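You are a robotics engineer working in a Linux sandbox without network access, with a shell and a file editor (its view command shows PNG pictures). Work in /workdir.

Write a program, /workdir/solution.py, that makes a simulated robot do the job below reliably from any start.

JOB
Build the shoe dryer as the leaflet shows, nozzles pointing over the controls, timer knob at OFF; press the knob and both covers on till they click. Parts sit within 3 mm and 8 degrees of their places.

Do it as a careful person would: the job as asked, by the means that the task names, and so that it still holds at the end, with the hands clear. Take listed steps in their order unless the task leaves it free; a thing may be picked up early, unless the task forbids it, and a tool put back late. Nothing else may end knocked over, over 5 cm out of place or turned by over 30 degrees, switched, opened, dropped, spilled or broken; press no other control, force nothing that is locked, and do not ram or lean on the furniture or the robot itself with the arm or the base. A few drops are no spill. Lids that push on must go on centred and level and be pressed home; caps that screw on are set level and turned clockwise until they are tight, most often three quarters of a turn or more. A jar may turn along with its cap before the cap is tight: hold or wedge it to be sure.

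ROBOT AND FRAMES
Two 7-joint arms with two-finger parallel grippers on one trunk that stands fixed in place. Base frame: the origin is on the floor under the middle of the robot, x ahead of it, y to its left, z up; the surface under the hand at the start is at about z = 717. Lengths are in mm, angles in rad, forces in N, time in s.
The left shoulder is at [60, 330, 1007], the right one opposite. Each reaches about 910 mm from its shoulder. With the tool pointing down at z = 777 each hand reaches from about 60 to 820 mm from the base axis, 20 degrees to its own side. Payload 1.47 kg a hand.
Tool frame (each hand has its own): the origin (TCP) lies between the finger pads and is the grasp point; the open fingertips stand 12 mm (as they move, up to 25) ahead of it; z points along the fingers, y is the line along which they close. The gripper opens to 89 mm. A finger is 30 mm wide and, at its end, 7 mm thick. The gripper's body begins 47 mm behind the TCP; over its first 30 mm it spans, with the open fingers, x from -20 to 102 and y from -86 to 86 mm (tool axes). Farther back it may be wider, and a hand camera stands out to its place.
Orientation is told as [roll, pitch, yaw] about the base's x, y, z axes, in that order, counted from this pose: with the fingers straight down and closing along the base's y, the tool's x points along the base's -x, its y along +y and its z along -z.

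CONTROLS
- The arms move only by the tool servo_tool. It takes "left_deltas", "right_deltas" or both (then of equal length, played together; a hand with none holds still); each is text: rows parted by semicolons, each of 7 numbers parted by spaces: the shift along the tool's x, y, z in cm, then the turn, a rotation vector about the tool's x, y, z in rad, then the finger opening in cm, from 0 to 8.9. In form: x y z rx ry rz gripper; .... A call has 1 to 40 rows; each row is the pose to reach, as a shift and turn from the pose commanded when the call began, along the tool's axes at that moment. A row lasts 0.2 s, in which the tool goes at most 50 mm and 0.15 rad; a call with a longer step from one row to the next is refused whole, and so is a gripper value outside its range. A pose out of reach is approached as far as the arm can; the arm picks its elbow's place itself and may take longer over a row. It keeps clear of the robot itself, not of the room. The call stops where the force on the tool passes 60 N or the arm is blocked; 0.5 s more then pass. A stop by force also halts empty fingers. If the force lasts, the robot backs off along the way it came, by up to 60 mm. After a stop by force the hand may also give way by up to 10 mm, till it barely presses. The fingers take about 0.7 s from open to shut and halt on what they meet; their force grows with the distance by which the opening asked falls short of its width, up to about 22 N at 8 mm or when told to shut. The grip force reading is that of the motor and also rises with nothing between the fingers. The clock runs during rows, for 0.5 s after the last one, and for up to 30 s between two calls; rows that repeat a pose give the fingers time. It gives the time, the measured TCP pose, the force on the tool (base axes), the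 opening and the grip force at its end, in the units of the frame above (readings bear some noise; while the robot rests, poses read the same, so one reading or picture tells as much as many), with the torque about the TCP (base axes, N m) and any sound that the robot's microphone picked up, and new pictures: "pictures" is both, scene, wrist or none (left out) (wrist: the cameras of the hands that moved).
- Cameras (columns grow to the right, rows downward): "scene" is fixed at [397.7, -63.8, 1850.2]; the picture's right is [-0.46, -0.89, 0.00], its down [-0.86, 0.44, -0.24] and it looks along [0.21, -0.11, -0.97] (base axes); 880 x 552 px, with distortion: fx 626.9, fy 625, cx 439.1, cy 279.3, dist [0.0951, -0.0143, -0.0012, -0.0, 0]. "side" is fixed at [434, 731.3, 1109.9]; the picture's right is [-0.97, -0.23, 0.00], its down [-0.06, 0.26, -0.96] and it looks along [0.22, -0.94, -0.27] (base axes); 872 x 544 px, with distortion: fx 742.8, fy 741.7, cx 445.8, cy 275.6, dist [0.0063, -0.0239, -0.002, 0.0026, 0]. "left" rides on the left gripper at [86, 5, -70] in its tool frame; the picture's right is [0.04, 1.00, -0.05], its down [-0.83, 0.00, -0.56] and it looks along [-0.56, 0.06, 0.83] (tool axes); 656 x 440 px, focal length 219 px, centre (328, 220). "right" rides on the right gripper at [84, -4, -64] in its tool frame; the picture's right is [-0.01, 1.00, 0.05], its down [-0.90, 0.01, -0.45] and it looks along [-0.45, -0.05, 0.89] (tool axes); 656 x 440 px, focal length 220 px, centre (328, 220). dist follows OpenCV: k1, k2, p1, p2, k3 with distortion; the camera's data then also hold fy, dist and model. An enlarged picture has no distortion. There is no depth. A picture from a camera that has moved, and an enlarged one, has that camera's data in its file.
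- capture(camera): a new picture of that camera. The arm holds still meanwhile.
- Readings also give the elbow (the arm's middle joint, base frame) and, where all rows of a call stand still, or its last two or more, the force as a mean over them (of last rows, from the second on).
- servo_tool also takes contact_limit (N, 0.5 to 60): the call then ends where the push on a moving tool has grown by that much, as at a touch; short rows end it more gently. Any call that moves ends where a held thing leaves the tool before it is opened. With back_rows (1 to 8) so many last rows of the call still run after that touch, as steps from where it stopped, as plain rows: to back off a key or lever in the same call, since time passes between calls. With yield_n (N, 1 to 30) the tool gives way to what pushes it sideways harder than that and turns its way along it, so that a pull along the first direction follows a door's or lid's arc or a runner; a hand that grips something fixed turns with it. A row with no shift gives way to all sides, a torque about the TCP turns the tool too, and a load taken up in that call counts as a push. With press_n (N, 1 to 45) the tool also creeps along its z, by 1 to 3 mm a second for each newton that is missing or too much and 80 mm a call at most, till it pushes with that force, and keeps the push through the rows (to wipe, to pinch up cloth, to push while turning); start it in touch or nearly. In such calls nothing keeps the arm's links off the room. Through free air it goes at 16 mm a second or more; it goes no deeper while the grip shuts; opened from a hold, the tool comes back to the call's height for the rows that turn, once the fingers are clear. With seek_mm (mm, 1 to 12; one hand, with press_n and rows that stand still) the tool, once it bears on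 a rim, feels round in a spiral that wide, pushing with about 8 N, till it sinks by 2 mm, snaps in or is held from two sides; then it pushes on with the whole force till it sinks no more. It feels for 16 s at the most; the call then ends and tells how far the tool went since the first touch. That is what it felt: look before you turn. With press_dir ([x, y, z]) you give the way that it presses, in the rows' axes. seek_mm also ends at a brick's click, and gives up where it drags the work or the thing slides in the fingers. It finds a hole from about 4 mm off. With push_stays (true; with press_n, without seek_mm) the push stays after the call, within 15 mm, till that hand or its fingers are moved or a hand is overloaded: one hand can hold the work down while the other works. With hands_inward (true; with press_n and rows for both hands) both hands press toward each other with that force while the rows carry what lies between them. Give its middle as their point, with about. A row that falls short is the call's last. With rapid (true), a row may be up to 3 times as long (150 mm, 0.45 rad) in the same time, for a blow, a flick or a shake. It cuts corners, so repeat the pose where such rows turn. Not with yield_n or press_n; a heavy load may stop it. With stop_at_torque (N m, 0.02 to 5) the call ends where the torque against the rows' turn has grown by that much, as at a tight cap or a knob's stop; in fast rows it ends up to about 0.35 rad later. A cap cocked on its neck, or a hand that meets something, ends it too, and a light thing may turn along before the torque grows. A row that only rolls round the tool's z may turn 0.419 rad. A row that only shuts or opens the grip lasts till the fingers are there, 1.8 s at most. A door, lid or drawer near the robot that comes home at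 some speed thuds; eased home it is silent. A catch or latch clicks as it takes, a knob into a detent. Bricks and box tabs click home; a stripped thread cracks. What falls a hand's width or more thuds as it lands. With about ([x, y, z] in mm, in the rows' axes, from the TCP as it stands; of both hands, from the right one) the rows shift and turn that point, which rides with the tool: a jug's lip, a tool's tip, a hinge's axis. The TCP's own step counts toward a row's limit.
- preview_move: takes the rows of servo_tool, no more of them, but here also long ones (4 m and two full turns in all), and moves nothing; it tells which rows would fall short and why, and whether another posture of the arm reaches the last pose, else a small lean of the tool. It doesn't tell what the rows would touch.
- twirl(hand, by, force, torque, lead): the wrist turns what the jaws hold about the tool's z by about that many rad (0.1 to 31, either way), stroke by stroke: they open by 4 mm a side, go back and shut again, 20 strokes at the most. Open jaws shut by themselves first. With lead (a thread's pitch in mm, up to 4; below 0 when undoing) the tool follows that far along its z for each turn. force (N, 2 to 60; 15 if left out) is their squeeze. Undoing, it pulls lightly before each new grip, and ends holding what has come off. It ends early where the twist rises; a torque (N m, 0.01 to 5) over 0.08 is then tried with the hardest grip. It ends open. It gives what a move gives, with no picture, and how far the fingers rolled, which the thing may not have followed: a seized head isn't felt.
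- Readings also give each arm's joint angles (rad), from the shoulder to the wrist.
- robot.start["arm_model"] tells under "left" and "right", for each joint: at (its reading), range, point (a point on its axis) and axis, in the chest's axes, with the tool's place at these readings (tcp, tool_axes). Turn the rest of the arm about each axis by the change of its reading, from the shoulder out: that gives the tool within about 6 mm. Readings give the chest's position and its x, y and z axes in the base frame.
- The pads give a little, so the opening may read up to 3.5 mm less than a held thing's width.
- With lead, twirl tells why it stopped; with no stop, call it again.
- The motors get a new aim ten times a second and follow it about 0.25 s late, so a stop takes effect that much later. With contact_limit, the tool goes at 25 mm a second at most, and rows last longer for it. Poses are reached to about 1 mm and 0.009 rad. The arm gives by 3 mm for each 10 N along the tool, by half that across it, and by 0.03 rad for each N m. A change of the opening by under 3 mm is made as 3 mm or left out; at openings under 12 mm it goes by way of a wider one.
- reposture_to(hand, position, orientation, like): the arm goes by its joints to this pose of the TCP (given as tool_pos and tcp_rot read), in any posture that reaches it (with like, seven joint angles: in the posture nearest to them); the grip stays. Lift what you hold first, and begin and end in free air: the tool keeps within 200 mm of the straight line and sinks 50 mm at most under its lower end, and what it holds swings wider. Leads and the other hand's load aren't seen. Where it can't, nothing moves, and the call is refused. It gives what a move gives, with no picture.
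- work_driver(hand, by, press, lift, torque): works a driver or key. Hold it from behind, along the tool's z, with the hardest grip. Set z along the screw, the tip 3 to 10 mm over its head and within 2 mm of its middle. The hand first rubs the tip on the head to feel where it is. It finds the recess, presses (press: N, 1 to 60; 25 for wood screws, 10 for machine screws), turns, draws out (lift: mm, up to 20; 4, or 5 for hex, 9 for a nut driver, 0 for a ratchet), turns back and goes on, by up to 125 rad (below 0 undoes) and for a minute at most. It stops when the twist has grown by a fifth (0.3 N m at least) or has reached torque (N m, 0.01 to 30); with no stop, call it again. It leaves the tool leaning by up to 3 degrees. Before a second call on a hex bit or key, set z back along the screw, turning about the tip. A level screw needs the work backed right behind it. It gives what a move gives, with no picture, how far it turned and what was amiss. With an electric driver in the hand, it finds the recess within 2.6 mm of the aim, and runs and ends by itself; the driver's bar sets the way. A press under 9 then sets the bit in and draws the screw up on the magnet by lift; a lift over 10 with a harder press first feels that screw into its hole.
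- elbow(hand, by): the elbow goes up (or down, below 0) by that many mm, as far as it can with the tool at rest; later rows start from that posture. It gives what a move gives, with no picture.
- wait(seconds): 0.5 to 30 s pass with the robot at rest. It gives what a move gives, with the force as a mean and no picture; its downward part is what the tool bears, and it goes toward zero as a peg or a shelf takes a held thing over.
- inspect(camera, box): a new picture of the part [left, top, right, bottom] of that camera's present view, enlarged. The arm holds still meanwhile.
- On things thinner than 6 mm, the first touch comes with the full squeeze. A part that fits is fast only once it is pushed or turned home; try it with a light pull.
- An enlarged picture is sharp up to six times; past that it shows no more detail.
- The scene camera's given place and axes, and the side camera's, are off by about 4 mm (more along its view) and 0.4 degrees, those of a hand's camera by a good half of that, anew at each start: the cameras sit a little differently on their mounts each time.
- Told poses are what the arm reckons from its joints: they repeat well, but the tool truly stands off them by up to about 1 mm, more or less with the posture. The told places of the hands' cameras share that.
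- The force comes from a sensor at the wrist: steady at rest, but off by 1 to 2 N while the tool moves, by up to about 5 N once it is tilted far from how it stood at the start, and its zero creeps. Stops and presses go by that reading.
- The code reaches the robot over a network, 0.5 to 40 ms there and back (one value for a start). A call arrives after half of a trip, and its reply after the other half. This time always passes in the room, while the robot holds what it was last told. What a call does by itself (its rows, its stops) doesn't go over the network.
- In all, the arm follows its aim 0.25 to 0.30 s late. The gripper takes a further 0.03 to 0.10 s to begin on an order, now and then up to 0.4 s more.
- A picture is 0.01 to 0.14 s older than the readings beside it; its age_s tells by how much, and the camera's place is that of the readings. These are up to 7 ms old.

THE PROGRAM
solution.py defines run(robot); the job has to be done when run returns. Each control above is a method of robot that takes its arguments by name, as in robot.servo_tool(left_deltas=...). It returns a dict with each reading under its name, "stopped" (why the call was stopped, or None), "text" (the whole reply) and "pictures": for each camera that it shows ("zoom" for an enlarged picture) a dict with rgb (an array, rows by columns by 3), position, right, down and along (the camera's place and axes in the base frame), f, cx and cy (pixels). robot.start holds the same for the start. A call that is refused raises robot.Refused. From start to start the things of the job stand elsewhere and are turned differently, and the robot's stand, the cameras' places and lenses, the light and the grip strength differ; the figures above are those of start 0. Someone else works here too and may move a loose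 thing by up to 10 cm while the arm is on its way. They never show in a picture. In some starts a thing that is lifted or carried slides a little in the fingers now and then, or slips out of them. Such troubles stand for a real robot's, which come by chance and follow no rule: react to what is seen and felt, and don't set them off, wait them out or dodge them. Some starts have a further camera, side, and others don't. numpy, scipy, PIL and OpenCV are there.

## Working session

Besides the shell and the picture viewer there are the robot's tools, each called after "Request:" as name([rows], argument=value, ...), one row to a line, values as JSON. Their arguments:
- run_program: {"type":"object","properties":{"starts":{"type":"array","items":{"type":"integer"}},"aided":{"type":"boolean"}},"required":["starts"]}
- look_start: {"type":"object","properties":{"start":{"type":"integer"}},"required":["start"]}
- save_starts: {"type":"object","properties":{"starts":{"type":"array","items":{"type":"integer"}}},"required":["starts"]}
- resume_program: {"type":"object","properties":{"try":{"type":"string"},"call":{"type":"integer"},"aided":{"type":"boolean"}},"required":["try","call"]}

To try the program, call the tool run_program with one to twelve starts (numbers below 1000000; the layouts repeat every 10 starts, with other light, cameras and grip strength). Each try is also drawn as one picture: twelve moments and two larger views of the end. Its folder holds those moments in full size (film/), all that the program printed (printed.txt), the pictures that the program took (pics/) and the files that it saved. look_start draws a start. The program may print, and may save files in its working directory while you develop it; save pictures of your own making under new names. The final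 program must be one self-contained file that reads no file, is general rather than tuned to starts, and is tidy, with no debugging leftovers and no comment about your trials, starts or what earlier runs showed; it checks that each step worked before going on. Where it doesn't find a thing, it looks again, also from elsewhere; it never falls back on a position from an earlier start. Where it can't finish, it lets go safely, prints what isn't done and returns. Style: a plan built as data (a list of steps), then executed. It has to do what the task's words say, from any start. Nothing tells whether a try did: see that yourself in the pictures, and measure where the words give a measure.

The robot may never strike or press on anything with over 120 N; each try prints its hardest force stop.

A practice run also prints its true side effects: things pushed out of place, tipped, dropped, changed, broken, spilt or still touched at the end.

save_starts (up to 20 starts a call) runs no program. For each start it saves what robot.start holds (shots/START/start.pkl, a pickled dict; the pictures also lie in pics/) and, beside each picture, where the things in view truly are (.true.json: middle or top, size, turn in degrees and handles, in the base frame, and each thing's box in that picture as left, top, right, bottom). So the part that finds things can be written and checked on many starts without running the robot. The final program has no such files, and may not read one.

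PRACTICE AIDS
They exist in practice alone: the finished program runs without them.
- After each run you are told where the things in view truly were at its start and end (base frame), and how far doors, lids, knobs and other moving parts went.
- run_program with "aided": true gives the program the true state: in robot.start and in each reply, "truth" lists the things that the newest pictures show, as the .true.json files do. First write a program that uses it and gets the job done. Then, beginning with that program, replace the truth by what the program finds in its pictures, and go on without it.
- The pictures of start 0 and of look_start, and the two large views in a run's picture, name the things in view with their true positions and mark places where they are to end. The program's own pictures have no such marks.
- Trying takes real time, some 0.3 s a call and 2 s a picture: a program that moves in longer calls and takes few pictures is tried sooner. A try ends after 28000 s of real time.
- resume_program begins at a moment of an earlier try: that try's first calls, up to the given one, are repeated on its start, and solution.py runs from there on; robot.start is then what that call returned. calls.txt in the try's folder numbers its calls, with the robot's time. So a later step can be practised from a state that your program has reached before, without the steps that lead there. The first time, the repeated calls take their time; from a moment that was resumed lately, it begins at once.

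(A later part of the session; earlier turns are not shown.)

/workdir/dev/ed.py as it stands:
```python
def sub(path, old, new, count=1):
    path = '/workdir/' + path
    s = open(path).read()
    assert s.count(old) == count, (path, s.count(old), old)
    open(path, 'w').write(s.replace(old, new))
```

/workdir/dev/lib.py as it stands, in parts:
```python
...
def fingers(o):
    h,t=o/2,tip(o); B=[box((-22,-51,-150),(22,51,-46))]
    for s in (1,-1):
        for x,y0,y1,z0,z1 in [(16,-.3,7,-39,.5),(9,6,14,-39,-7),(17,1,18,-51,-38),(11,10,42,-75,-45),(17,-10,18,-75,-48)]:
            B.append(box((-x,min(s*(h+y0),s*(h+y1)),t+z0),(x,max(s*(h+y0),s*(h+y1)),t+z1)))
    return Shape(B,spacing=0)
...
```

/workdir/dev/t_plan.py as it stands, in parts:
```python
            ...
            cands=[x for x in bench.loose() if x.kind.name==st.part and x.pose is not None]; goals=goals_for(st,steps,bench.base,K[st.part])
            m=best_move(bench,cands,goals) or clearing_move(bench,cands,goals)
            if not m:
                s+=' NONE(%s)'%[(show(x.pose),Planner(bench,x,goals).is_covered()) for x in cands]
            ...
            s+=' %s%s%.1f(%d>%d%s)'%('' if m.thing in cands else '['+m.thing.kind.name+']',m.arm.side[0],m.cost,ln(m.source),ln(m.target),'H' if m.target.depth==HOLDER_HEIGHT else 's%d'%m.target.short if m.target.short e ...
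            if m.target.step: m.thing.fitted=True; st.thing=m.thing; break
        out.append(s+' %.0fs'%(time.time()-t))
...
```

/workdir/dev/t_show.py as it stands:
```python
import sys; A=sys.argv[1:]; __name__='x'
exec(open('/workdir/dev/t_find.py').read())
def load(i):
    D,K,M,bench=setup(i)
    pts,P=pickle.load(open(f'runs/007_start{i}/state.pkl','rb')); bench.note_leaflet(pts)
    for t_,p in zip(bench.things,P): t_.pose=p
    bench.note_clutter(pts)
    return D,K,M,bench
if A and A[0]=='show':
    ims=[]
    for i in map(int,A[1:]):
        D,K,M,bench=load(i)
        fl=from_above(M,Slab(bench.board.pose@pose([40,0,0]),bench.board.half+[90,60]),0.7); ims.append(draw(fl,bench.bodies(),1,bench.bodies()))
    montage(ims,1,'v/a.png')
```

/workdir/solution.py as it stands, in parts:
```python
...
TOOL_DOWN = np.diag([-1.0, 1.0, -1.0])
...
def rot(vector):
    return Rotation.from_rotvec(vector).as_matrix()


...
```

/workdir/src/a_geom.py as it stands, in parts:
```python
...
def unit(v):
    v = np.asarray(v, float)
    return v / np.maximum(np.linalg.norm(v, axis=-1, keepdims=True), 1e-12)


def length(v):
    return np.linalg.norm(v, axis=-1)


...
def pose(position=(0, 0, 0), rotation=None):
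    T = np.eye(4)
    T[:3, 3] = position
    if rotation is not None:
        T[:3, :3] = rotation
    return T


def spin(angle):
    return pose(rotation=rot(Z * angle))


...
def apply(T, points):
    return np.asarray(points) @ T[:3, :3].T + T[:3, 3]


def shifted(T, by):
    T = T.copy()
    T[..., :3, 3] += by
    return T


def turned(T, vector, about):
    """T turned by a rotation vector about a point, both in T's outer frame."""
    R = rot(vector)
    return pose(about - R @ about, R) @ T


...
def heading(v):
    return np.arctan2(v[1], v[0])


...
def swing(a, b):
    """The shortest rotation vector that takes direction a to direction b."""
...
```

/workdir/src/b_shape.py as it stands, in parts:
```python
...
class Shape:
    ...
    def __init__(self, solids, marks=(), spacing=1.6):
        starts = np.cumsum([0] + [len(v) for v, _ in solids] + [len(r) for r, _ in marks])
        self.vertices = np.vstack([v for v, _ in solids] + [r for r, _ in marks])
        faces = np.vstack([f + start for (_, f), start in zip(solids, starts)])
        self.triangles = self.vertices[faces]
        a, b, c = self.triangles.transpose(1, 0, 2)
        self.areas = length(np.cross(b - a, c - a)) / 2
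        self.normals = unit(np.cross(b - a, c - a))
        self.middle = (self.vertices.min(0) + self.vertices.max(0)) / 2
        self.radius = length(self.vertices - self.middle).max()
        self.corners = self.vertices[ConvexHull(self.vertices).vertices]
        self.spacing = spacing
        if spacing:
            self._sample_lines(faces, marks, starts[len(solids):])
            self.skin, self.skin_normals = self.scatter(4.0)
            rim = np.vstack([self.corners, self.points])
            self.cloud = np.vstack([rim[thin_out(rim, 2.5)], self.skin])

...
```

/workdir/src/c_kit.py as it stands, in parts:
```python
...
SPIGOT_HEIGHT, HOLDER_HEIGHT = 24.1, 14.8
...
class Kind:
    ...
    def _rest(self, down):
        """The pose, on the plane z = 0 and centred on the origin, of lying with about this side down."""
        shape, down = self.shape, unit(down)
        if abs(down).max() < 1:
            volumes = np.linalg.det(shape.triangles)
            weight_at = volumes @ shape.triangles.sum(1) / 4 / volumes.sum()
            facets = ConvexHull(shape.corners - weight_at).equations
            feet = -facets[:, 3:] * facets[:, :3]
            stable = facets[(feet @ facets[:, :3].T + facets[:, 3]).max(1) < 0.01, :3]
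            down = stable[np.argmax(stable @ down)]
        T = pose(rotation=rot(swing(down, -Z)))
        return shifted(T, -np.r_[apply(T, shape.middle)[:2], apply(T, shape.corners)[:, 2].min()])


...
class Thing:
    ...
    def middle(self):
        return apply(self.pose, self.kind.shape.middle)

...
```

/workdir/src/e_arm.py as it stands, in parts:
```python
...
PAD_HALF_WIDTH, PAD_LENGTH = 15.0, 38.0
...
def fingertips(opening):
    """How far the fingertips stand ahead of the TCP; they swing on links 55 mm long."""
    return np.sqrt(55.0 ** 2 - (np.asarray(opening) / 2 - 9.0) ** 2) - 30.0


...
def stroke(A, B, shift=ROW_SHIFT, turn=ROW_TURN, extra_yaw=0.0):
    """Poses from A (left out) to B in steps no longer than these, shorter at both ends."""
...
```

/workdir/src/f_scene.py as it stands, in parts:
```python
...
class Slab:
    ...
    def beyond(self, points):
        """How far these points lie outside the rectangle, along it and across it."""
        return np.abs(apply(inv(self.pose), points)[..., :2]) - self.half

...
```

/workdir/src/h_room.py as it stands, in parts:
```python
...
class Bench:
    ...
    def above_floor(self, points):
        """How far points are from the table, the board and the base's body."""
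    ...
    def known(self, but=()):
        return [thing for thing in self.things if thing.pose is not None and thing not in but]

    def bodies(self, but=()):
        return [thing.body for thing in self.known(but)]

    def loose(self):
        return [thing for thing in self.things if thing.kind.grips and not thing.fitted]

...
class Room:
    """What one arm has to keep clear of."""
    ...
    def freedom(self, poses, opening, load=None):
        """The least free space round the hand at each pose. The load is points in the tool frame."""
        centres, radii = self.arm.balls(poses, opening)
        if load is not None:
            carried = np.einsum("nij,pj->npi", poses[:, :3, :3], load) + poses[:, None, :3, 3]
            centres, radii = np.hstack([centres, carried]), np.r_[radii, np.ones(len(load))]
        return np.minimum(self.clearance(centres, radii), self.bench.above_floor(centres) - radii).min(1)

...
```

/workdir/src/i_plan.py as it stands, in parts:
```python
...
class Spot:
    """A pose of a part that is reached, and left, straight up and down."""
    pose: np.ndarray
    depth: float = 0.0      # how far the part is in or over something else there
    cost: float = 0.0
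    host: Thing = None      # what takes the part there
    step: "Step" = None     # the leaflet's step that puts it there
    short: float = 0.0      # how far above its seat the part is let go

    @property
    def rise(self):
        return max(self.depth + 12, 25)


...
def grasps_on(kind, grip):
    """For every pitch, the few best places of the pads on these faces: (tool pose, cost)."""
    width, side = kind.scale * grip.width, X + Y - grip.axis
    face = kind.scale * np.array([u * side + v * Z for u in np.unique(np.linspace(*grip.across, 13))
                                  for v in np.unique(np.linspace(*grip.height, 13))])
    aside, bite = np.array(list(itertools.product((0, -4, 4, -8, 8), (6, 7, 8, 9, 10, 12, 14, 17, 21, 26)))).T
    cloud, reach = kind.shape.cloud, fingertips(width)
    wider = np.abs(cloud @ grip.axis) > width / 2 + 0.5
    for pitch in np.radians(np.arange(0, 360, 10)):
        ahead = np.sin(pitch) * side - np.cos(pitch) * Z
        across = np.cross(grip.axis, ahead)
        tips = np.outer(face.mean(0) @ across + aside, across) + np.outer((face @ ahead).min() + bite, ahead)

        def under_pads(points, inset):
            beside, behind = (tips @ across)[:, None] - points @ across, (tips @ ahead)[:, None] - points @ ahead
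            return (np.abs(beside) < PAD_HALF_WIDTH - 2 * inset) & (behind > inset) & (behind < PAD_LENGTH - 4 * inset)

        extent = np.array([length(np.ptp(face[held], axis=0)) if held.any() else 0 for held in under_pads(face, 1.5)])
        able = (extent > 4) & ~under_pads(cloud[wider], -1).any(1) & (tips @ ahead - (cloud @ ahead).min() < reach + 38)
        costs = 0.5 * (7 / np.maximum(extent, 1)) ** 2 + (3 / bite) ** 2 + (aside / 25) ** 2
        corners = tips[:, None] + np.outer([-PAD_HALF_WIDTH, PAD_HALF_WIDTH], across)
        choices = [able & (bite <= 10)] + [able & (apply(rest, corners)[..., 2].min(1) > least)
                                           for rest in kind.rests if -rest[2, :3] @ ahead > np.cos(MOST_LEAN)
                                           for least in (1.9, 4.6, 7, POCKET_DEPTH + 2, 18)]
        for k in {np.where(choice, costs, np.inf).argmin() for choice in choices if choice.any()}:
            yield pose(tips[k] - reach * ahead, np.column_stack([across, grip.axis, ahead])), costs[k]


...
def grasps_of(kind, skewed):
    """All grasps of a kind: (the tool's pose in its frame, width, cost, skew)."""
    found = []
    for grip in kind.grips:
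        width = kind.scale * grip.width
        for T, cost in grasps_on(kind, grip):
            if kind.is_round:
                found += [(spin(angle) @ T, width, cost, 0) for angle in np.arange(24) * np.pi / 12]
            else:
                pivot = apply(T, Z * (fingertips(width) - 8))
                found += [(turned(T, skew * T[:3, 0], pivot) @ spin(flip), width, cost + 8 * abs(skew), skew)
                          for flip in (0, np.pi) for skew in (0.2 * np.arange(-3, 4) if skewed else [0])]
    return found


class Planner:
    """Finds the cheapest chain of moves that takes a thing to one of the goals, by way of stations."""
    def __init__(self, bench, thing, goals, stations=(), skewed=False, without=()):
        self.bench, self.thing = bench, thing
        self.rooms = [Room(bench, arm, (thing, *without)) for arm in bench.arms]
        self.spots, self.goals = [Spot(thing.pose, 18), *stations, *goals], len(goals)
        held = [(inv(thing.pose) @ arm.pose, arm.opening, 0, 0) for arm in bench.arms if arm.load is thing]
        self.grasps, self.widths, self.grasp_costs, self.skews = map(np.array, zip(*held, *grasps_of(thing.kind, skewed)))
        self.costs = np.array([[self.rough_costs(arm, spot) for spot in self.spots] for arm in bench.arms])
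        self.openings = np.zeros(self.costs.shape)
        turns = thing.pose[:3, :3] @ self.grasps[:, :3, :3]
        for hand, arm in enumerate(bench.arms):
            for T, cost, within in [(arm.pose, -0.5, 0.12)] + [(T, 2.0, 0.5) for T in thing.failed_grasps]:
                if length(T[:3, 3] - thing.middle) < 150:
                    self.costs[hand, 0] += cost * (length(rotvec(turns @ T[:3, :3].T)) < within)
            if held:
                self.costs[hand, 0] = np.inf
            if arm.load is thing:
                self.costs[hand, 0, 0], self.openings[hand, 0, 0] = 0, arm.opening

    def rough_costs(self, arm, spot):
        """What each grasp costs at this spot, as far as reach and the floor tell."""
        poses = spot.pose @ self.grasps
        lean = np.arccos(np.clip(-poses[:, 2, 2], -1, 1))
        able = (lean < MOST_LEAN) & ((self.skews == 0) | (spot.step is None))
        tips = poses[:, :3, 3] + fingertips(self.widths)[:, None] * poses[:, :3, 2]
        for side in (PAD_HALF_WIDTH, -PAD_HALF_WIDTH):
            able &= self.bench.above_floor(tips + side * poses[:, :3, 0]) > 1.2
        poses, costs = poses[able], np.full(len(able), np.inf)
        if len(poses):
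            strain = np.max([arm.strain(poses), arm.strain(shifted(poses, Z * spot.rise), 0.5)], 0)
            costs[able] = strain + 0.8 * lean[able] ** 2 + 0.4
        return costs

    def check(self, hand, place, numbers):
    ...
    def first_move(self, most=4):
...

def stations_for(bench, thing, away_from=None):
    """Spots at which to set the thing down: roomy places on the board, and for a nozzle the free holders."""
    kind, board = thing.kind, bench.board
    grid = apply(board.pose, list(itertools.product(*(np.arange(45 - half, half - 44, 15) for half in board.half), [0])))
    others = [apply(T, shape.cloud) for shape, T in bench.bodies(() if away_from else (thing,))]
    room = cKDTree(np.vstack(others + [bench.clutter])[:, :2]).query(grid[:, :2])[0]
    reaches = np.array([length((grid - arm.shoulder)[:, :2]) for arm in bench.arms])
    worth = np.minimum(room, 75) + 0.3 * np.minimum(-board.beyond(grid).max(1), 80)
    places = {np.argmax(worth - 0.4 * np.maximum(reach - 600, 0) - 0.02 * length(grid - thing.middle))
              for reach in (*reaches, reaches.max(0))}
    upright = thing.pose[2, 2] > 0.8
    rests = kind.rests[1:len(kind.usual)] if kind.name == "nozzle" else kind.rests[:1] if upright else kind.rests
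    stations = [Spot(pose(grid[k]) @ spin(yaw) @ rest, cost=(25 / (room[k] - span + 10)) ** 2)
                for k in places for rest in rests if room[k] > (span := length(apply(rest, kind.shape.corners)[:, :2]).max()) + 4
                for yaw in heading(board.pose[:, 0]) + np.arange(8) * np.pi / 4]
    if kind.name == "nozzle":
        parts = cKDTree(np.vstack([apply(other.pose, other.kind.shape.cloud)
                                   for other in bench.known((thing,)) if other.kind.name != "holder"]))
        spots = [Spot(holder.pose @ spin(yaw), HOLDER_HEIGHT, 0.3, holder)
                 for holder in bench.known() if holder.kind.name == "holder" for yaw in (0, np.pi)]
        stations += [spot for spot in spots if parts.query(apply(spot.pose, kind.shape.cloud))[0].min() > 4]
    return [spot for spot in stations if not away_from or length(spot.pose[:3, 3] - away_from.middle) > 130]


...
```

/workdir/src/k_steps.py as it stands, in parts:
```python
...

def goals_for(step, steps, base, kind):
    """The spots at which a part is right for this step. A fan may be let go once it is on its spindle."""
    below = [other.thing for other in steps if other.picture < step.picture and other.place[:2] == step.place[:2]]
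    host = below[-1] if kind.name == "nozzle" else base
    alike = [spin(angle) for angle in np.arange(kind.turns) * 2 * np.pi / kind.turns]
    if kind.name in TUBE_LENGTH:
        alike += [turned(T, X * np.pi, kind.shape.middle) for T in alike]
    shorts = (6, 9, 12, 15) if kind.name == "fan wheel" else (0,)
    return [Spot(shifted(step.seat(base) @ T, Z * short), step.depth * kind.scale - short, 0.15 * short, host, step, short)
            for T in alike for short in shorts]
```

```bash
cd /workdir && python - <<'EOF'
s=open('src/k_steps.py').read(); k=s.index('\n\ndef goals_for')
p=open('src/i_plan.py').read().replace('step: "Step" = None     #','step: Step = None       #')
j=p.index('\n\ndef stations_for')
open('src/i_steps.py','w').write(s[:k]); open('src/j_plan.py','w').write(p[:j]+s[k:]+p[j:])
EOF
rm src/k_steps.py src/i_plan.py; export OMP_NUM_THREADS=1 OPENBLAS_NUM_THREADS=1; (timeout 570 python dev/t_plan.py 10 11 15 16 17 > /tmp/p1.txt 2>&1 & timeout 570 python dev/t_plan.py 13 14 8 19 > /tmp/p2.txt 2>&1; wait; cat /tmp/p1.txt /tmp/p2.txt)
```

```text
== 10 missing ['peg', 'peg'] [ True False] 21.2
cedar bl: r3.2(0>0) 0s | fan whee: r5.3(0>0s9) 3s | air filt: r4.3(9>10) 1s | timer kn: r4.6(6>0) 0s | cedar co: r3.5(5>0) 0s | intake c: r3.6(0>0) 0s | drip cup: r3.8(10>10) 0s | drip cup: r4.4(20>20) 0s | drip cup: r4.0(0>0) 0s | drip cup: NONE([('[871.4 125.  724.7] yaw 116.0 tilt 0.2', np.False_)]) 3s | short tu: r2.9(9>10) 0s | short tu: r2.9(9>10) 0s | long tub: r3.1(19>19) 0s | long tub: r3.3(29>30) 0s | nozzle: r3.0(11>10) 0s | nozzle: r3.1(15>10) 0s | nozzle: r8.2(32>19H) r3.1(20>19) 1s | nozzle: r12.6(44>45H) r3.4(30>29) 1s
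== 11 missing [] [ True False] 22.7
cedar bl: r3.4(20>19) 0s | fan whee: l5.7(30>30s6) 3s | air filt: l4.3(9>10) 0s | timer kn: NONE([('[618.  196.4 756.1] yaw 126.5 tilt 177.3', np.False_)]) 6s | cedar co: r3.8(11>10) 0s | intake c: l3.8(9>10) 1s | drip cup: l4.8(30>29) 0s | drip cup: l4.6(20>19) 0s | drip cup: r9.1(0>0) r4.9(29>29) 1s | drip cup: r8.4(0>0) l4.3(9>10) 1s | short tu: l4.0(30>30) 0s | short tu: r3.4(30>30) 0s | long tub: l3.4(19>19) 0s | long tub: l3.2(19>19) 0s | nozzle: l3.5(30>29) 0s | nozzle: r7.2(32>30H) r3.4(29>29) 1s | nozzle: l6.9(27>29H) l3.2(20>19) 1s | nozzle: r10.9(23>29) l6.9(20>39H) l3.1(20>19) 1s
== 15 missing ['peg', 'peg'] [ True False] 22.7
cedar bl: r4.2(20>19) 0s | fan whee: l5.6(14>30s6) 1s | air filt: l4.0(1>0) 0s | timer kn: l4.3(0>0) 0s | cedar co: r4.2(16>19) 0s | intake c: l3.9(9>10) 0s | drip cup: l4.4(18>19) 1s | drip cup: l4.3(9>10) 0s | drip cup: r8.5(0>0) l4.7(29>29) 1s | drip cup: l4.6(0>0) 0s | short tu: l3.8(30>30) 0s | short tu: l5.5(40>40) 0s | long tub: l3.2(10>10) 0s | long tub: l2.9(10>10) 0s | nozzle: l7.4(31>30H) l3.1(19>19) 2s | nozzle: r12.5(33>39) l7.2(20>40H) l3.4(29>29) 3s | nozzle: r16.2(47>52) l6.9(20>40H) l3.1(19>19) 15s | nozzle: NONE([('[739.3 481.3 735. ] yaw -81.2 tilt 84.7', np.False_)]) 11s
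== 16 missing ['peg', 'peg'] [ True False] 20.0
cedar bl: r3.2(12>10) 0s | fan whee: r5.5(17>30s6) 0s | air filt: r5.0(17>30) 2s | timer kn: l4.2(10>10) 0s | cedar co: r4.2(9>10) 0s | intake c: r4.1(14>19) 1s | drip cup: NONE([('[ 680.1 -430.5  720.7] yaw 86.4 tilt 0.2', np.False_), ('[631.3  40.2 730.1] yaw 93.9 tilt 0.5', np.False_), ('[794.1 326.2 728.5] yaw -129.3 tilt 0.2', np.False_), ('[ 577.5 -309.8  729.2] yaw 170.9 tilt 0.2', np.False_)]) 10s | drip cup: NONE([('[631.3  40.2 730.1] yaw 93.9 tilt 0.5', np.False_), ('[794.1 326.2 728.5] yaw -129.3 tilt 0.2', np.False_), ('[ 577.5 -309.8  729.2] yaw 170.9 tilt 0.2', np.False_)]) 8s | drip cup: r5.1(19>19) 0s | drip cup: l4.9(19>19) 0s | short tu: r3.4(29>30) 0s | short tu: r6.3(0>0) r3.4(19>19) 0s | long tub: r3.9(39>40) 0s | long tub: l3.5(19>19) 0s | nozzle: l3.9(37>40) 0s | nozzle: r7.8(1>59H) r3.3(20>19) 1s | nozzle: l7.8(1>50H) l3.6(29>29) 1s | nozzle: r13.6(11>11) l7.2(20>40H) l3.4(29>29) 2s
== 17 missing ['peg', 'peg'] [ True False] 21.1
cedar bl: r3.4(0>0) 0s | fan whee: r5.0(0>0s6) 4s | air filt: r3.7(0>0) 2s | timer kn: r4.0(0>0) 0s | cedar co: r3.3(4>0) 0s | intake c: r3.8(9>10) 0s | drip cup: r3.5(14>0) 0s | drip cup: r3.7(9>10) 0s | drip cup: r3.7(10>10) 0s | drip cup: r4.3(20>19) 0s | short tu: r2.9(0>0) 0s | short tu: r2.9(0>0) 0s | long tub: r2.9(10>10) 0s | long tub: r3.3(30>30) 0s | nozzle: r2.9(5>0) 0s | nozzle: r6.8(28>30H) r2.9(0>0) 1s | nozzle: r7.9(20>40H) r2.9(9>10) 1s | nozzle: NONE([('[873.3 -10.  743.9] yaw 13.7 tilt 60.1', np.False_)]) 1s
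== 13 missing ['peg', 'peg'] [ True False] 20.3
cedar bl: r3.2(8>10) 0s | fan whee: r5.1(0>0s6) 3s | air filt: r4.3(5>10) 0s | timer kn: r5.3(9>10) 0s | cedar co: r3.5(11>19) 0s | intake c: r3.6(0>0) 0s | drip cup: r3.9(8>19) 0s | drip cup: r4.1(19>19) 0s | drip cup: r3.8(3>10) 0s | drip cup: r6.1(30>30) 0s | short tu: r3.1(19>19) 0s | short tu: r2.9(9>10) 0s | long tub: r3.3(29>30) 0s | long tub: r4.2(39>40) 0s | nozzle: r7.1(20>40H) r3.0(9>10) 2s | nozzle: l8.5(10>50H) r4.3(29>29) 1s | nozzle: r9.5(0>60H) r3.3(19>19) 1s | nozzle: l12.7(39>39) r7.4(20>39H) r3.6(30>29) 1s
== 14 missing ['holder', 'peg', 'peg'] [ True False] 24.6
cedar bl: r7.1(19>19) r3.5(10>10) 0s | fan whee: r5.7(29>29s6) 1s | air filt: l4.6(12>19) 1s | timer kn: l4.9(20>19) 0s | cedar co: r4.8(21>19) 0s | intake c: l4.1(19>19) 0s | drip cup: r6.1(29>29) 0s | drip cup: l5.8(30>29) 0s | drip cup: r5.7(29>30) 0s | drip cup: l4.9(20>19) 0s | short tu: r8.6(39>50) r4.2(30>30) 2s | short tu: r8.5(34>59) r3.7(30>30) 1s | long tub: r4.7(40>40) 0s | long tub: l3.8(20>19) 0s | nozzle: r8.6(4>50H) r4.1(29>29) 1s | nozzle: l10.4(5>0) r7.2(30>29H) r3.4(30>29) 2s | nozzle: l8.5(22>49H) l3.9(40>40) 1s | nozzle: r14.3(41>40) l7.2(20>39H) l3.4(30>29) 2s
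== 8 missing ['holder', 'peg', 'peg', 'peg', 'peg'] [ True False] 21.7
cedar bl: r3.5(9>9) 0s | fan whee: NONE([('[583.3 284.6 741.5] yaw -89.4 tilt 135.7', np.False_)]) 73s | air filt: r5.3(5>9) 0s | timer kn: l8.5(10>10) l4.2(10>9) 1s | cedar co: r3.6(8>9) 0s | intake c: r4.1(18>30) 1s | drip cup: NONE([('[ 565.3 -192.9  720.8] yaw 173.1 tilt 0.1', np.False_), ('[ 584.3 -382.2  720.8] yaw 26.6 tilt 0.4', np.False_), ('[666.4 372.1 718.3] yaw 147.4 tilt 14.1', np.False_), ('[531.4 149.6 717.8] yaw 98.0 tilt 12.3', np.False_)]) 10s | drip cup: NONE([('[ 584.3 -382.2  720.8] yaw 26.6 tilt 0.4', np.False_), ('[666.4 372.1 718.3] yaw 147.4 tilt 14.1', np.False_), ('[531.4 149.6 717.8] yaw 98.0 tilt 12.3', np.False_)]) 8s | drip cup: r5.8(32>19) 0s | drip cup: l5.7(12>19) 0s | short tu: r5.2(40>40) 0s | short tu: r7.1(30>29) r3.4(30>30) 0s | long tub: l4.8(30>30) 0s | long tub: r6.2(0>0) l3.3(29>29) 0s | nozzle: l4.4(39>39) 0s | nozzle: r7.8(10>50H) r3.3(19>19) 1s | nozzle: r9.4(8>50H) r4.4(29>29) 1s | nozzle: NONE([('[724.3 318.2 733.1] yaw -120.9 tilt 85.6', np.False_)]) 8s
== 19 missing ['holder', 'peg', 'peg'] [ True False] 19.8
cedar bl: r7.9(29>29) l3.3(19>19) 0s | fan whee: l5.8(9>10s15) 4s | air filt: r8.4(26>10) l3.8(0>0) 2s | timer kn: l5.5(8>10) 0s | cedar co: l3.4(11>10) 0s | intake c: l3.6(0>0) 0s | drip cup: l4.7(19>19) 0s | drip cup: l4.5(19>19) 0s | drip cup: l5.7(21>29) 0s | drip cup: r8.2(0>0) l3.9(10>10) 0s | short tu: l3.1(20>19) 0s | short tu: r4.4(40>40) 0s | long tub: l3.3(20>19) 0s | long tub: l2.9(9>10) 0s | nozzle: l3.2(21>19) 0s | nozzle: l7.2(25>30H) l3.5(29>29) 1s | nozzle: r10.5(19>19) l7.1(20>40H) l3.2(19>19) 1s | nozzle: NONE([('[756.  -97.7 731.6] yaw -18.3 tilt 84.0', np.False_)]) 2s
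```

```bash
cd /workdir && sed -i 's/\[90,60\]),0.7)/[70,40]),1.0)/; s/montage(ims,1,/montage(ims,2,/' dev/t_show.py && python dev/t_show.py show 15 16 17 8 19 11 >/dev/null; python - <<'EOF'
import json
for i in (8,15,19,17):
  for t in json.load(open(f'/workdir/shots/{i}/pics/000_scene.true.json'))['things']:
    if t['tilt']>3: print(i,t['name'],t.get('centre'),t.get('yaw'),t.get('tilt'))
EOF
```

```text
8 drip cup [667.0, 373.0, 724.0] 147.0 14
8 toe nozzle [720.0, 278.0, 736.0] 57.0 85
8 drip cup [531.0, 149.0, 723.0] 98.0 12
8 toe nozzle [759.0, -269.0, 734.0] 12.0 50
8 toe nozzle [703.0, -400.0, 724.0] 32.0 66
8 intake cover [539.0, -25.0, 725.0] -164.0 12
15 fan wheel [442.0, 501.0, 733.0] 98.0 16
15 toe nozzle [727.0, 441.0, 740.0] -80.0 85
15 toe nozzle [546.0, 500.0, 732.0] -24.0 60
15 toe nozzle [902.0, -121.0, 728.0] 110.0 66
15 toe nozzle [784.0, -36.0, 735.0] 37.0 61
19 air filter [516.0, 156.0, 724.0] 139.0 19
19 toe nozzle [694.0, 442.0, 732.0] -156.0 53
19 drip cup [537.0, 4.0, 722.0] -132.0 11
19 toe nozzle [831.0, -186.0, 728.0] 101.0 60
19 toe nozzle [716.0, -106.0, 736.0] -16.0 85
17 drip cup [616.0, -55.0, 739.0] -25.0 14
17 toe nozzle [884.0, -51.0, 744.0] 14.0 60
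17 toe nozzle [502.0, -722.0, 744.0] 47.0 60
```

View /workdir/v/a.png

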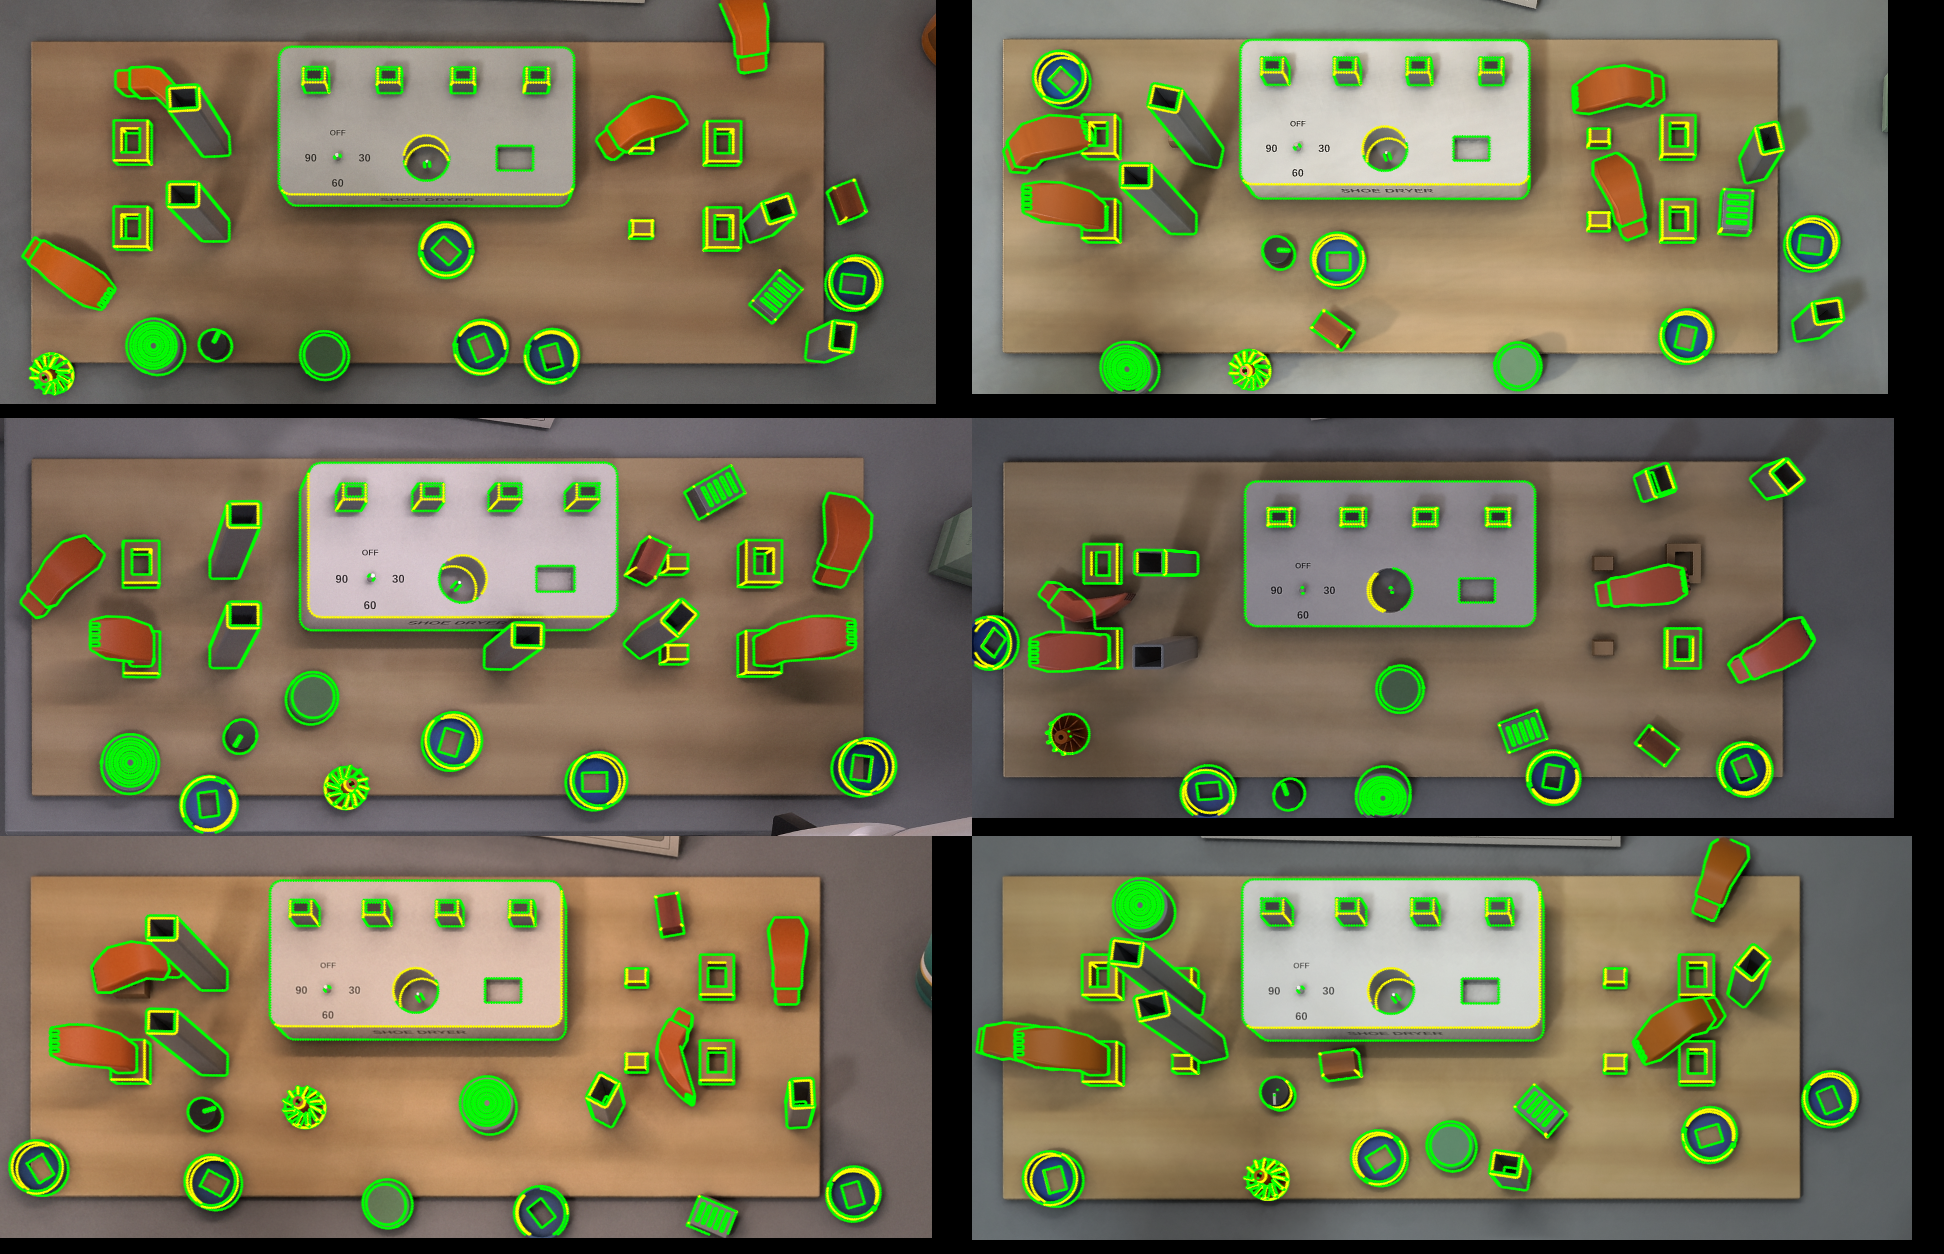

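```bash
cd /workdir && python - <<'EOF'
exec(open('/workdir/dev/ed.py').read())
sub('src/b_shape.py','''        self.spacing = spacing
        if spacing:
''','''        self.spacing = spacing
        if spacing:
            volumes = np.linalg.det(self.triangles)
            self.weight_at = volumes @ self.triangles.sum(1) / 4 / volumes.sum()
''')
sub('src/c_kit.py','''            volumes = np.linalg.det(shape.triangles)
            weight_at = volumes @ shape.triangles.sum(1) / 4 / volumes.sum()
            facets = ConvexHull(shape.corners - weight_at).equations
''','''            facets = ConvexHull(shape.corners - shape.weight_at).equations
''')
sub('src/c_kit.py','''        T = pose(rotation=rot(swing(down, -Z)))
        return shifted(T, -np.r_[apply(T, shape.middle)[:2], apply(T, shape.corners)[:, 2].min()])
''','''        return self.grounded(rot(swing(down, -Z)))

    def grounded(self, rotation):
        T = pose(rotation=rotation)
        return shifted(T, -np.r_[apply(T, self.shape.middle)[:2], apply(T, self.shape.corners)[:, 2].min()])
''')
sub('src/j_plan.py','''itertools.product((0, -4, 4, -8, 8), (6, 7, 8, 9, 10, 12, 14, 17, 21, 26))''','''itertools.product(range(-14, 15, 2), (5, 6, 7, 8, 9, 10, 12, 14, 17, 21, 26))''')
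sub('src/j_plan.py','''                pivot = apply(T, Z * (fingertips(width) - 8))
                found += [(turned(T, skew * T[:3, 0], pivot) @ spin(flip), width, cost + 8 * abs(skew), skew)
                          for flip in (0, np.pi) for skew in (0.2 * np.arange(-3, 4) if skewed else [0])]
''','''                for skew in (0, -0.2, 0.2, -0.4, 0.4) if skewed else (0,):
                    aslant = T @ turned(np.eye(4), X * skew, [0, -np.sign(skew) * width / 2, fingertips(width)])
                    found += [(aslant @ spin(flip), width, cost + 8 * abs(skew), skew) for flip in (0, np.pi)]
''')
sub('src/j_plan.py','''        self.costs = np.array([[self.rough_costs(arm, spot) for spot in self.spots] for arm in bench.arms])
''','''        every = np.ones(len(self.grasps), bool)
        wanted = [every if stations else np.isfinite(self.rough_costs(arm, self.spots[0], every)) for arm in bench.arms]
        self.costs = np.array([[self.rough_costs(arm, spot, which) for spot in self.spots]
                               for arm, which in zip(bench.arms, wanted)])
''')
sub('src/j_plan.py','''    def rough_costs(self, arm, spot):
        """What each grasp costs at this spot, as far as reach and the floor tell."""
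        poses = spot.pose @ self.grasps
        lean = np.arccos(np.clip(-poses[:, 2, 2], -1, 1))
        able = (lean < MOST_LEAN) & ((self.skews == 0) | (spot.step is None))
        tips = poses[:, :3, 3] + fingertips(self.widths)[:, None] * poses[:, :3, 2]
        for side in (PAD_HALF_WIDTH, -PAD_HALF_WIDTH):
            able &= self.bench.above_floor(tips + side * poses[:, :3, 0]) > 1.2
        poses, costs = poses[able], np.full(len(able), np.inf)
        if len(poses):
            strain = np.max([arm.strain(poses), arm.strain(shifted(poses, Z * spot.rise), 0.5)], 0)
            costs[able] = strain + 0.8 * lean[able] ** 2 + 0.4
        return costs
''','''    def rough_costs(self, arm, spot, wanted):
        """What each grasp costs at this spot, as far as reach and the floor tell."""
        lean = np.arccos(np.clip(-self.grasps[:, :3, 2] @ spot.pose[2, :3], -1, 1))
        flanges = apply(spot.pose, self.grasps[:, :3, 3] - arm.tool_length * self.grasps[:, :3, 2])
        numbers = np.flatnonzero(wanted & (lean < MOST_LEAN) & ((self.skews == 0) | (spot.step is None))
                                 & (length(flanges - arm.shoulder) < arm.upper_arm + arm.forearm + arm.wrist_offset))
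        poses, costs = spot.pose @ self.grasps[numbers], np.full(len(lean), np.inf)
        tips = poses[:, :3, 3] + fingertips(self.widths[numbers])[:, None] * poses[:, :3, 2]
        able = np.all([self.bench.above_floor(tips + side * PAD_HALF_WIDTH * poses[:, :3, 0]) > 1.2 for side in (1, -1)], 0)
        poses, numbers = poses[able], numbers[able]
        strain = np.maximum(arm.strain(poses), arm.strain(shifted(poses, Z * spot.rise), 0.5))
        costs[numbers] = strain + 0.8 * lean[numbers] ** 2 + 0.4
        return costs
''')
s=open('src/j_plan.py').read(); k=s.index('def stations_for')
open('src/j_plan.py','w').write(s[:k]+'''def spots_on_board(bench, kind, rests, but=()):
    """These rests, turned all ways, at roomy places for the left arm, for the right one and for both."""
    board = bench.board
    grid = apply(board.pose, list(itertools.product(*(np.arange(45 - half, half - 44, 15) for half in board.half), [0])))
    others = [apply(T, shape.cloud) for shape, T in bench.bodies(but)]
    room = cKDTree(np.vstack(others + [bench.clutter])[:, :2]).query(grid[:, :2])[0]
    reaches = np.array([length((grid - arm.shoulder)[:, :2]) for arm in bench.arms])
    worth = np.minimum(room, 75) + 0.3 * np.minimum(-board.beyond(grid).max(1), 80)
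    places = {np.argmax(worth - 0.4 * np.maximum(reach - 600, 0) - 0.02 * length(grid - board.pose[:3, 3]))
              for reach in (*reaches, reaches.max(0))}
    spans = [length(apply(rest, kind.shape.corners)[:, :2]).max() for rest in rests]
    return [Spot(pose(grid[k]) @ spin(yaw) @ rest, cost=(25 / (room[k] - span + 10)) ** 2)
            for k in places for rest, span in zip(rests, spans) if room[k] > span + 4
            for yaw in heading(board.pose[:, 0]) + np.arange(8) * np.pi / 4]


def stations_for(bench, thing, away_from=None):
    """Spots at which the thing stays put: on the board, and for a nozzle also in the free holders."""
    kind, upright = thing.kind, thing.pose[2, 2] > 0.8
    if kind.name == "nozzle":
        rests = kind.rests[1:len(kind.usual)]
    else:
        rests = [rest for rest in kind.rests[:1 if upright else None] if not kind.is_round or abs(rest[2, 2]) > 0.99]
    stations = spots_on_board(bench, kind, rests, () if away_from else (thing,))
    if kind.name == "nozzle":
        parts = cKDTree(np.vstack([apply(other.pose, other.kind.shape.cloud)
                                   for other in bench.known((thing,)) if other.kind.name != "holder"]))
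        spots = [Spot(holder.pose @ spin(yaw), HOLDER_HEIGHT, 0.3, holder)
                 for holder in bench.known() if holder.kind.name == "holder" for yaw in (0, np.pi)]
        stations += [spot for spot in spots if parts.query(apply(spot.pose, kind.shape.cloud))[0].min() > 4]
    return [spot for spot in stations if not away_from or length(spot.pose[:3, 3] - away_from.middle) > 130]


def tipping_spots(bench, thing):
    """Spots from which a thing that lies on an awkward side tips over onto a handy one, once let go."""
    kind, spots = thing.kind, []
    handy = kind.rests[1 if kind.name == "nozzle" else 0][:3, :3]
    if handy[2] @ thing.pose[2, :3] > 0.7:
        return spots
    for axis in (X, Y, -X, -Y):
        tilts = [kind.grounded(rot(axis * 0.175 * k) @ handy) for k in range(8)]
        falls_back = np.cumprod(np.diff([apply(T, kind.shape.weight_at)[2] for T in tilts]) > 0)
        for k, short in itertools.product((2, 3, 4, 5, 6), (0, 5)):
            for spot in spots_on_board(bench, kind, [shifted(tilts[k], Z * short)], (thing,)) if falls_back[k] else ():
                spots.append(Spot(spot.pose, cost=spot.cost + 0.3 * k + 0.15 * short, short=short))
    return spots


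def best_move(bench, things, goals, without=()):
    """The first move of the cheapest chain for any of the things; stations and skewed grasps only at need."""
    moves = []
    for fair, with_stations, skewed in [(0, False, False), (7, True, False), (np.inf, True, True)]:
        if goals and all(move.cost > fair for move in moves):
            planners = (Planner(bench, thing, goals, stations_for(bench, thing) if with_stations else (), skewed, without)
                        for thing in things if not (skewed and thing.kind.is_round))
            moves += filter(None, (planner.first_move() for planner in planners))
    return min(moves, key=lambda move: move.cost, default=None)


def clearing_move(bench, thing, goals):
    """A move that takes away what keeps the hands from the thing."""
    neighbours = sorted((other for other in bench.known((thing,)) if other in bench.loose()),
                        key=lambda other: length((other.middle - thing.middle)[:2]))[:5]
    if not best_move(bench, [thing], goals, neighbours):
        return None
    for other in neighbours[::-1]:
        fewer = [blocker for blocker in neighbours if blocker is not other]
        if fewer and best_move(bench, [thing], goals, fewer):
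            neighbours = fewer
    moves = (best_move(bench, [blocker], stations_for(bench, blocker, away_from=thing)) for blocker in neighbours)
    return next(filter(None, moves), None)


@dataclass
class Nudge:
    """A level push with the shut fingers."""
    thing: Thing
    arm: Arm
    start: np.ndarray
    end: np.ndarray
    cost: float


def turning_nudge(bench, thing):
    """A push on one end of a long thing that lies crosswise and far off, so that it points more at the arm."""
    arm = min(bench.arms, key=lambda arm: length(arm.shoulder - thing.middle))
    room, cloud = Room(bench, arm, (thing,)), apply(thing.pose, thing.kind.shape.cloud)
    spreads, axes = np.linalg.eigh(np.cov(cloud[:, :2].T))
    outward, nudges = unit((thing.middle - arm.shoulder) * [1, 1, 0]), []
    for along in np.outer((1, -1), [*axes[:, 1], 0]) if spreads[1] > 2.5 * spreads[0] else ():
        push = np.cross(Z, along) * np.sign(np.cross(Z, along) @ outward)
        end = cloud[cloud @ along > (cloud @ along).max() - 18]
        touch = end.mean(0) + along * 7 + push * ((end - end.mean(0)) @ push).min()
        touch[2] = max(end[:, 2].min(), bench.board.z if bench.board.beyond(touch).max() < 25 else bench.table) + 3
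        for lean, aside, flip in itertools.product(np.arange(0, 1.1, 0.15), (0, 0.3, -0.3), (0, np.pi)):
            ahead = rot(Z * aside) @ push
            R = rot(np.cross(ahead, Z) * lean) @ rot(Z * (heading(ahead) + np.pi / 2 + flip)) @ TOOL_DOWN
            T = pose(touch - fingertips(0) * R[:, 2] + 7 * (np.sin(lean) * Z - np.cos(lean) * ahead), R)
            start, end_pose = shifted(T, -12 * push), shifted(T, 42 * push - 12 * along)
            way = np.vstack([stroke(shifted(start, Z * STAND_OFF), start, 15), stroke(start, end_pose, 10)])
            if along @ outward > -0.25 and room.freedom(way, 0).min() > 2:
                cost = arm.strain(way).max() + lean + abs(aside) - 3 * along @ outward + 0.5 * along @ thing.pose[:3, 2]
                nudges.append(Nudge(thing, arm, start, end_pose, cost))
    return min((nudge for nudge in nudges if np.isfinite(nudge.cost)), key=lambda nudge: nudge.cost, default=None)


def actions_for(bench, things, goals):
    """What can be done to get one of the things to one of the goals, the most direct first; None where nothing can."""
    yield best_move(bench, things, goals)
    for thing in things:
        yield best_move(bench, [thing], tipping_spots(bench, thing))
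    for thing in things:
        yield clearing_move(bench, thing, goals) or clearing_move(bench, thing, tipping_spots(bench, thing))
    for thing in things:
        yield turning_nudge(bench, thing)
''')
sub('dev/t_plan.py','''m=best_move(bench,cands,goals) or clearing_move(bench,cands,goals)
''','''m=next(filter(None,actions_for(bench,cands,goals)),None)
            if isinstance(m,Nudge):
                c=m.thing.corners; tip=apply(m.start,Z*25); piv=c[length((c-tip)[:,:2]).argmax()]; s+=' NUDGE%.1f'%m.cost
                m.thing.pose=turned(m.thing.pose,Z*0.55*np.sign(np.cross(tip-piv,(m.end-m.start)[:3,3])[2]),piv); continue
''')
sub('dev/t_plan.py','''            if m.target.step:''','''            k=m.thing.kind
            if not m.target.host and max(r[2,:3]@m.thing.pose[2,:3] for r in k.rests)<0.99:
                R=m.thing.pose[:3,:3]; s+='TIP'; m.thing.pose=pose([*m.thing.middle[:2],bench.board.z])@k.grounded(rot(swing(R@k.rests[k.name=='nozzle'][2,:3],Z))@R)
            if m.target.step:''')
EOF
export OMP_NUM_THREADS=1 OPENBLAS_NUM_THREADS=1; (timeout 570 python dev/t_plan.py 10 15 16 17 > /tmp/p1.txt 2>&1 & timeout 570 python dev/t_plan.py 14 8 19 > /tmp/p2.txt 2>&1; wait; cat /tmp/p1.txt /tmp/p2.txt)
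```

```text
== 10 missing ['peg', 'peg'] [ True False] 0.1
cedar bl: r3.2(0>0) 0s | fan whee: r5.3(0>0s9) 3s | air filt: r4.3(9>10) 1s | timer kn: r4.6(6>0) 0s | cedar co: r3.5(5>0) 0s | intake c: r3.6(0>0) 0s | drip cup: r3.8(10>10) 0s | drip cup: r4.2(20>20) 0s | drip cup: r4.0(0>0) 0s | drip cup: NONE([('[871.4 125.  724.7] yaw 116.0 tilt 0.2', np.False_)]) 9s | short tu: r2.9(9>10) 1s | short tu: r2.9(9>10) 0s | long tub: r3.1(19>19) 1s | long tub: r3.3(29>30) 0s | nozzle: r3.0(11>10) 0s | nozzle: r3.1(15>10) 0s | nozzle: r8.0(32>19H) r3.1(20>19) 1s | nozzle: r12.7(44>45H) r3.4(30>29) 1s
== 15 missing ['peg', 'peg'] [ True False] 0.2
cedar bl: r4.2(20>19) 0s | fan whee: l5.3(14>30s6) 1s | air filt: l4.0(1>0) 0s | timer kn: l4.2(0>0) 0s | cedar co: r4.2(16>19) 0s | intake c: l3.9(9>10) 0s | drip cup: l5.0(18>19) 1s | drip cup: l4.3(9>10) 0s | drip cup: l5.6(19>19) 0s | drip cup: r7.5(0>0) l3.8(10>10) 0s | short tu: l3.8(30>30) 1s | short tu: l5.5(40>40) 0s | long tub: l3.2(10>10) 1s | long tub: l2.9(10>10) 0s | nozzle: l7.4(31>30H) l3.1(19>19) 2s | nozzle: r12.4(33>39) l7.2(20>40H) l3.4(29>29) 3s | nozzle: r16.3(47>52) l7.0(20>39H) l3.1(20>19) 13s | nozzle: l5.8(14>52)TIP l7.5(10>50H) l2.9(9>10) 12s
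== 16 missing ['peg', 'peg'] [ True False] 0.1
cedar bl: r3.2(12>10) 0s | fan whee: r5.4(20>30s6) 0s | air filt: l5.1(32>19) 3s | timer kn: l4.2(10>10) 0s | cedar co: r4.2(9>10) 0s | intake c: r4.1(14>19) 0s | drip cup: r4.8(30>29) 0s | drip cup: l5.0(29>29) 0s | drip cup: r4.6(29>29) 0s | drip cup: r8.6(9>10) l4.5(19>19) 1s | short tu: r3.4(29>30) 1s | short tu: r6.3(0>0) r3.4(19>19) 0s | long tub: r3.9(39>40) 1s | long tub: l3.5(19>19) 0s | nozzle: l3.9(37>40) 0s | nozzle: r7.8(1>59H) r3.3(20>19) 1s | nozzle: l7.8(1>50H) l3.6(29>29) 1s | nozzle: r13.5(16>15) l7.2(20>40H) l3.4(29>29) 2s
== 17 missing ['peg', 'peg'] [ True False] 0.1
cedar bl: r3.4(0>0) 0s | fan whee: r5.0(0>0s6) 3s | air filt: r3.7(0>0) 1s | timer kn: r4.0(0>0) 0s | cedar co: r3.3(4>0) 0s | intake c: r3.8(9>10) 0s | drip cup: r3.5(14>0) 0s | drip cup: r3.7(9>10) 0s | drip cup: r3.8(10>10) 0s | drip cup: r4.3(19>19) 0s | short tu: r2.9(0>0) 1s | short tu: r2.9(0>0) 0s | long tub: r2.9(10>10) 1s | long tub: r3.3(30>30) 0s | nozzle: r2.9(5>0) 0s | nozzle: r6.7(28>30H) r2.9(0>0) 1s | nozzle: r7.5(10>50H) r3.0(9>10) 1s | nozzle: NONE([('[873.3 -10.  743.9] yaw 13.7 tilt 60.1', np.False_)]) 2s
== 14 missing ['holder', 'peg', 'peg'] [ True False] 0.1
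cedar bl: r7.1(19>19) r3.5(10>10) 0s | fan whee: l5.5(39>40s6) 1s | air filt: l4.6(12>19) 1s | timer kn: l4.5(10>10) 0s | cedar co: r4.0(12>10) 0s | intake c: l4.1(19>19) 0s | drip cup: r6.0(39>40) 0s | drip cup: l5.4(30>29) 0s | drip cup: r5.3(29>30) 0s | drip cup: l4.9(20>19) 0s | short tu: r8.5(39>50) r4.2(30>30) 2s | short tu: r8.4(34>59) r3.6(30>30) 1s | long tub: r4.7(40>40) 1s | long tub: l3.9(20>19) 0s | nozzle: r8.6(4>50H) r4.1(29>29) 1s | nozzle: l10.5(5>0) r7.2(30>29H) r3.4(30>29) 2s | nozzle: l8.5(22>49H) l3.9(40>40) 1s | nozzle: r13.4(49>49) l7.2(20>39H) l3.4(30>29) 1s
== 8 missing ['holder', 'peg', 'peg', 'peg', 'peg'] [ True False] 0.1
cedar bl: r3.5(9>9) 0s | fan whee: l8.2(45>33s5)TIP r5.5(29>29s6) 9s | air filt: r4.9(15>19) 0s | timer kn: l5.7(29>29) 0s | cedar co: r3.6(8>9) 0s | intake c: r4.1(18>30) 0s | drip cup: r4.9(29>29) 0s | drip cup: l5.2(27>40) 0s | drip cup: r4.7(29>29) 0s | drip cup: l4.8(17>29) 0s | short tu: r5.2(40>40) 1s | short tu: r7.1(30>29) r3.4(30>30) 0s | long tub: l4.9(30>30) 1s | long tub: r6.2(0>0) l3.3(29>29) 0s | nozzle: l4.4(39>39) 0s | nozzle: r7.8(10>50H) r3.3(19>19) 1s | nozzle: r9.4(8>50H) r4.4(29>29) 1s | nozzle: l5.6(15>52)TIP l7.6(10>50H) l3.4(29>29) 8s
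== 19 missing ['holder', 'peg', 'peg'] [ True False] 0.1
cedar bl: r7.9(29>29) l3.3(19>19) 0s | fan whee: l5.8(9>10s15) 4s | air filt: l4.6(16>30) 1s | timer kn: l5.5(8>10) 0s | cedar co: l3.4(11>10) 0s | intake c: l3.6(0>0) 0s | drip cup: l4.5(21>30) 0s | drip cup: l4.3(19>19) 0s | drip cup: r7.0(39>40) 0s | drip cup: l4.6(9>10) 0s | short tu: l3.1(20>19) 1s | short tu: r4.4(40>40) 0s | long tub: l3.3(20>19) 1s | long tub: l2.9(9>10) 0s | nozzle: l3.2(21>19) 0s | nozzle: l7.2(25>30H) l3.5(29>29) 1s | nozzle: r10.5(19>19) l7.0(20>40H) l3.2(19>19) 1s | nozzle: r5.6(13>52)TIP l6.8(20>40H) l2.9(9>10) 10s
```

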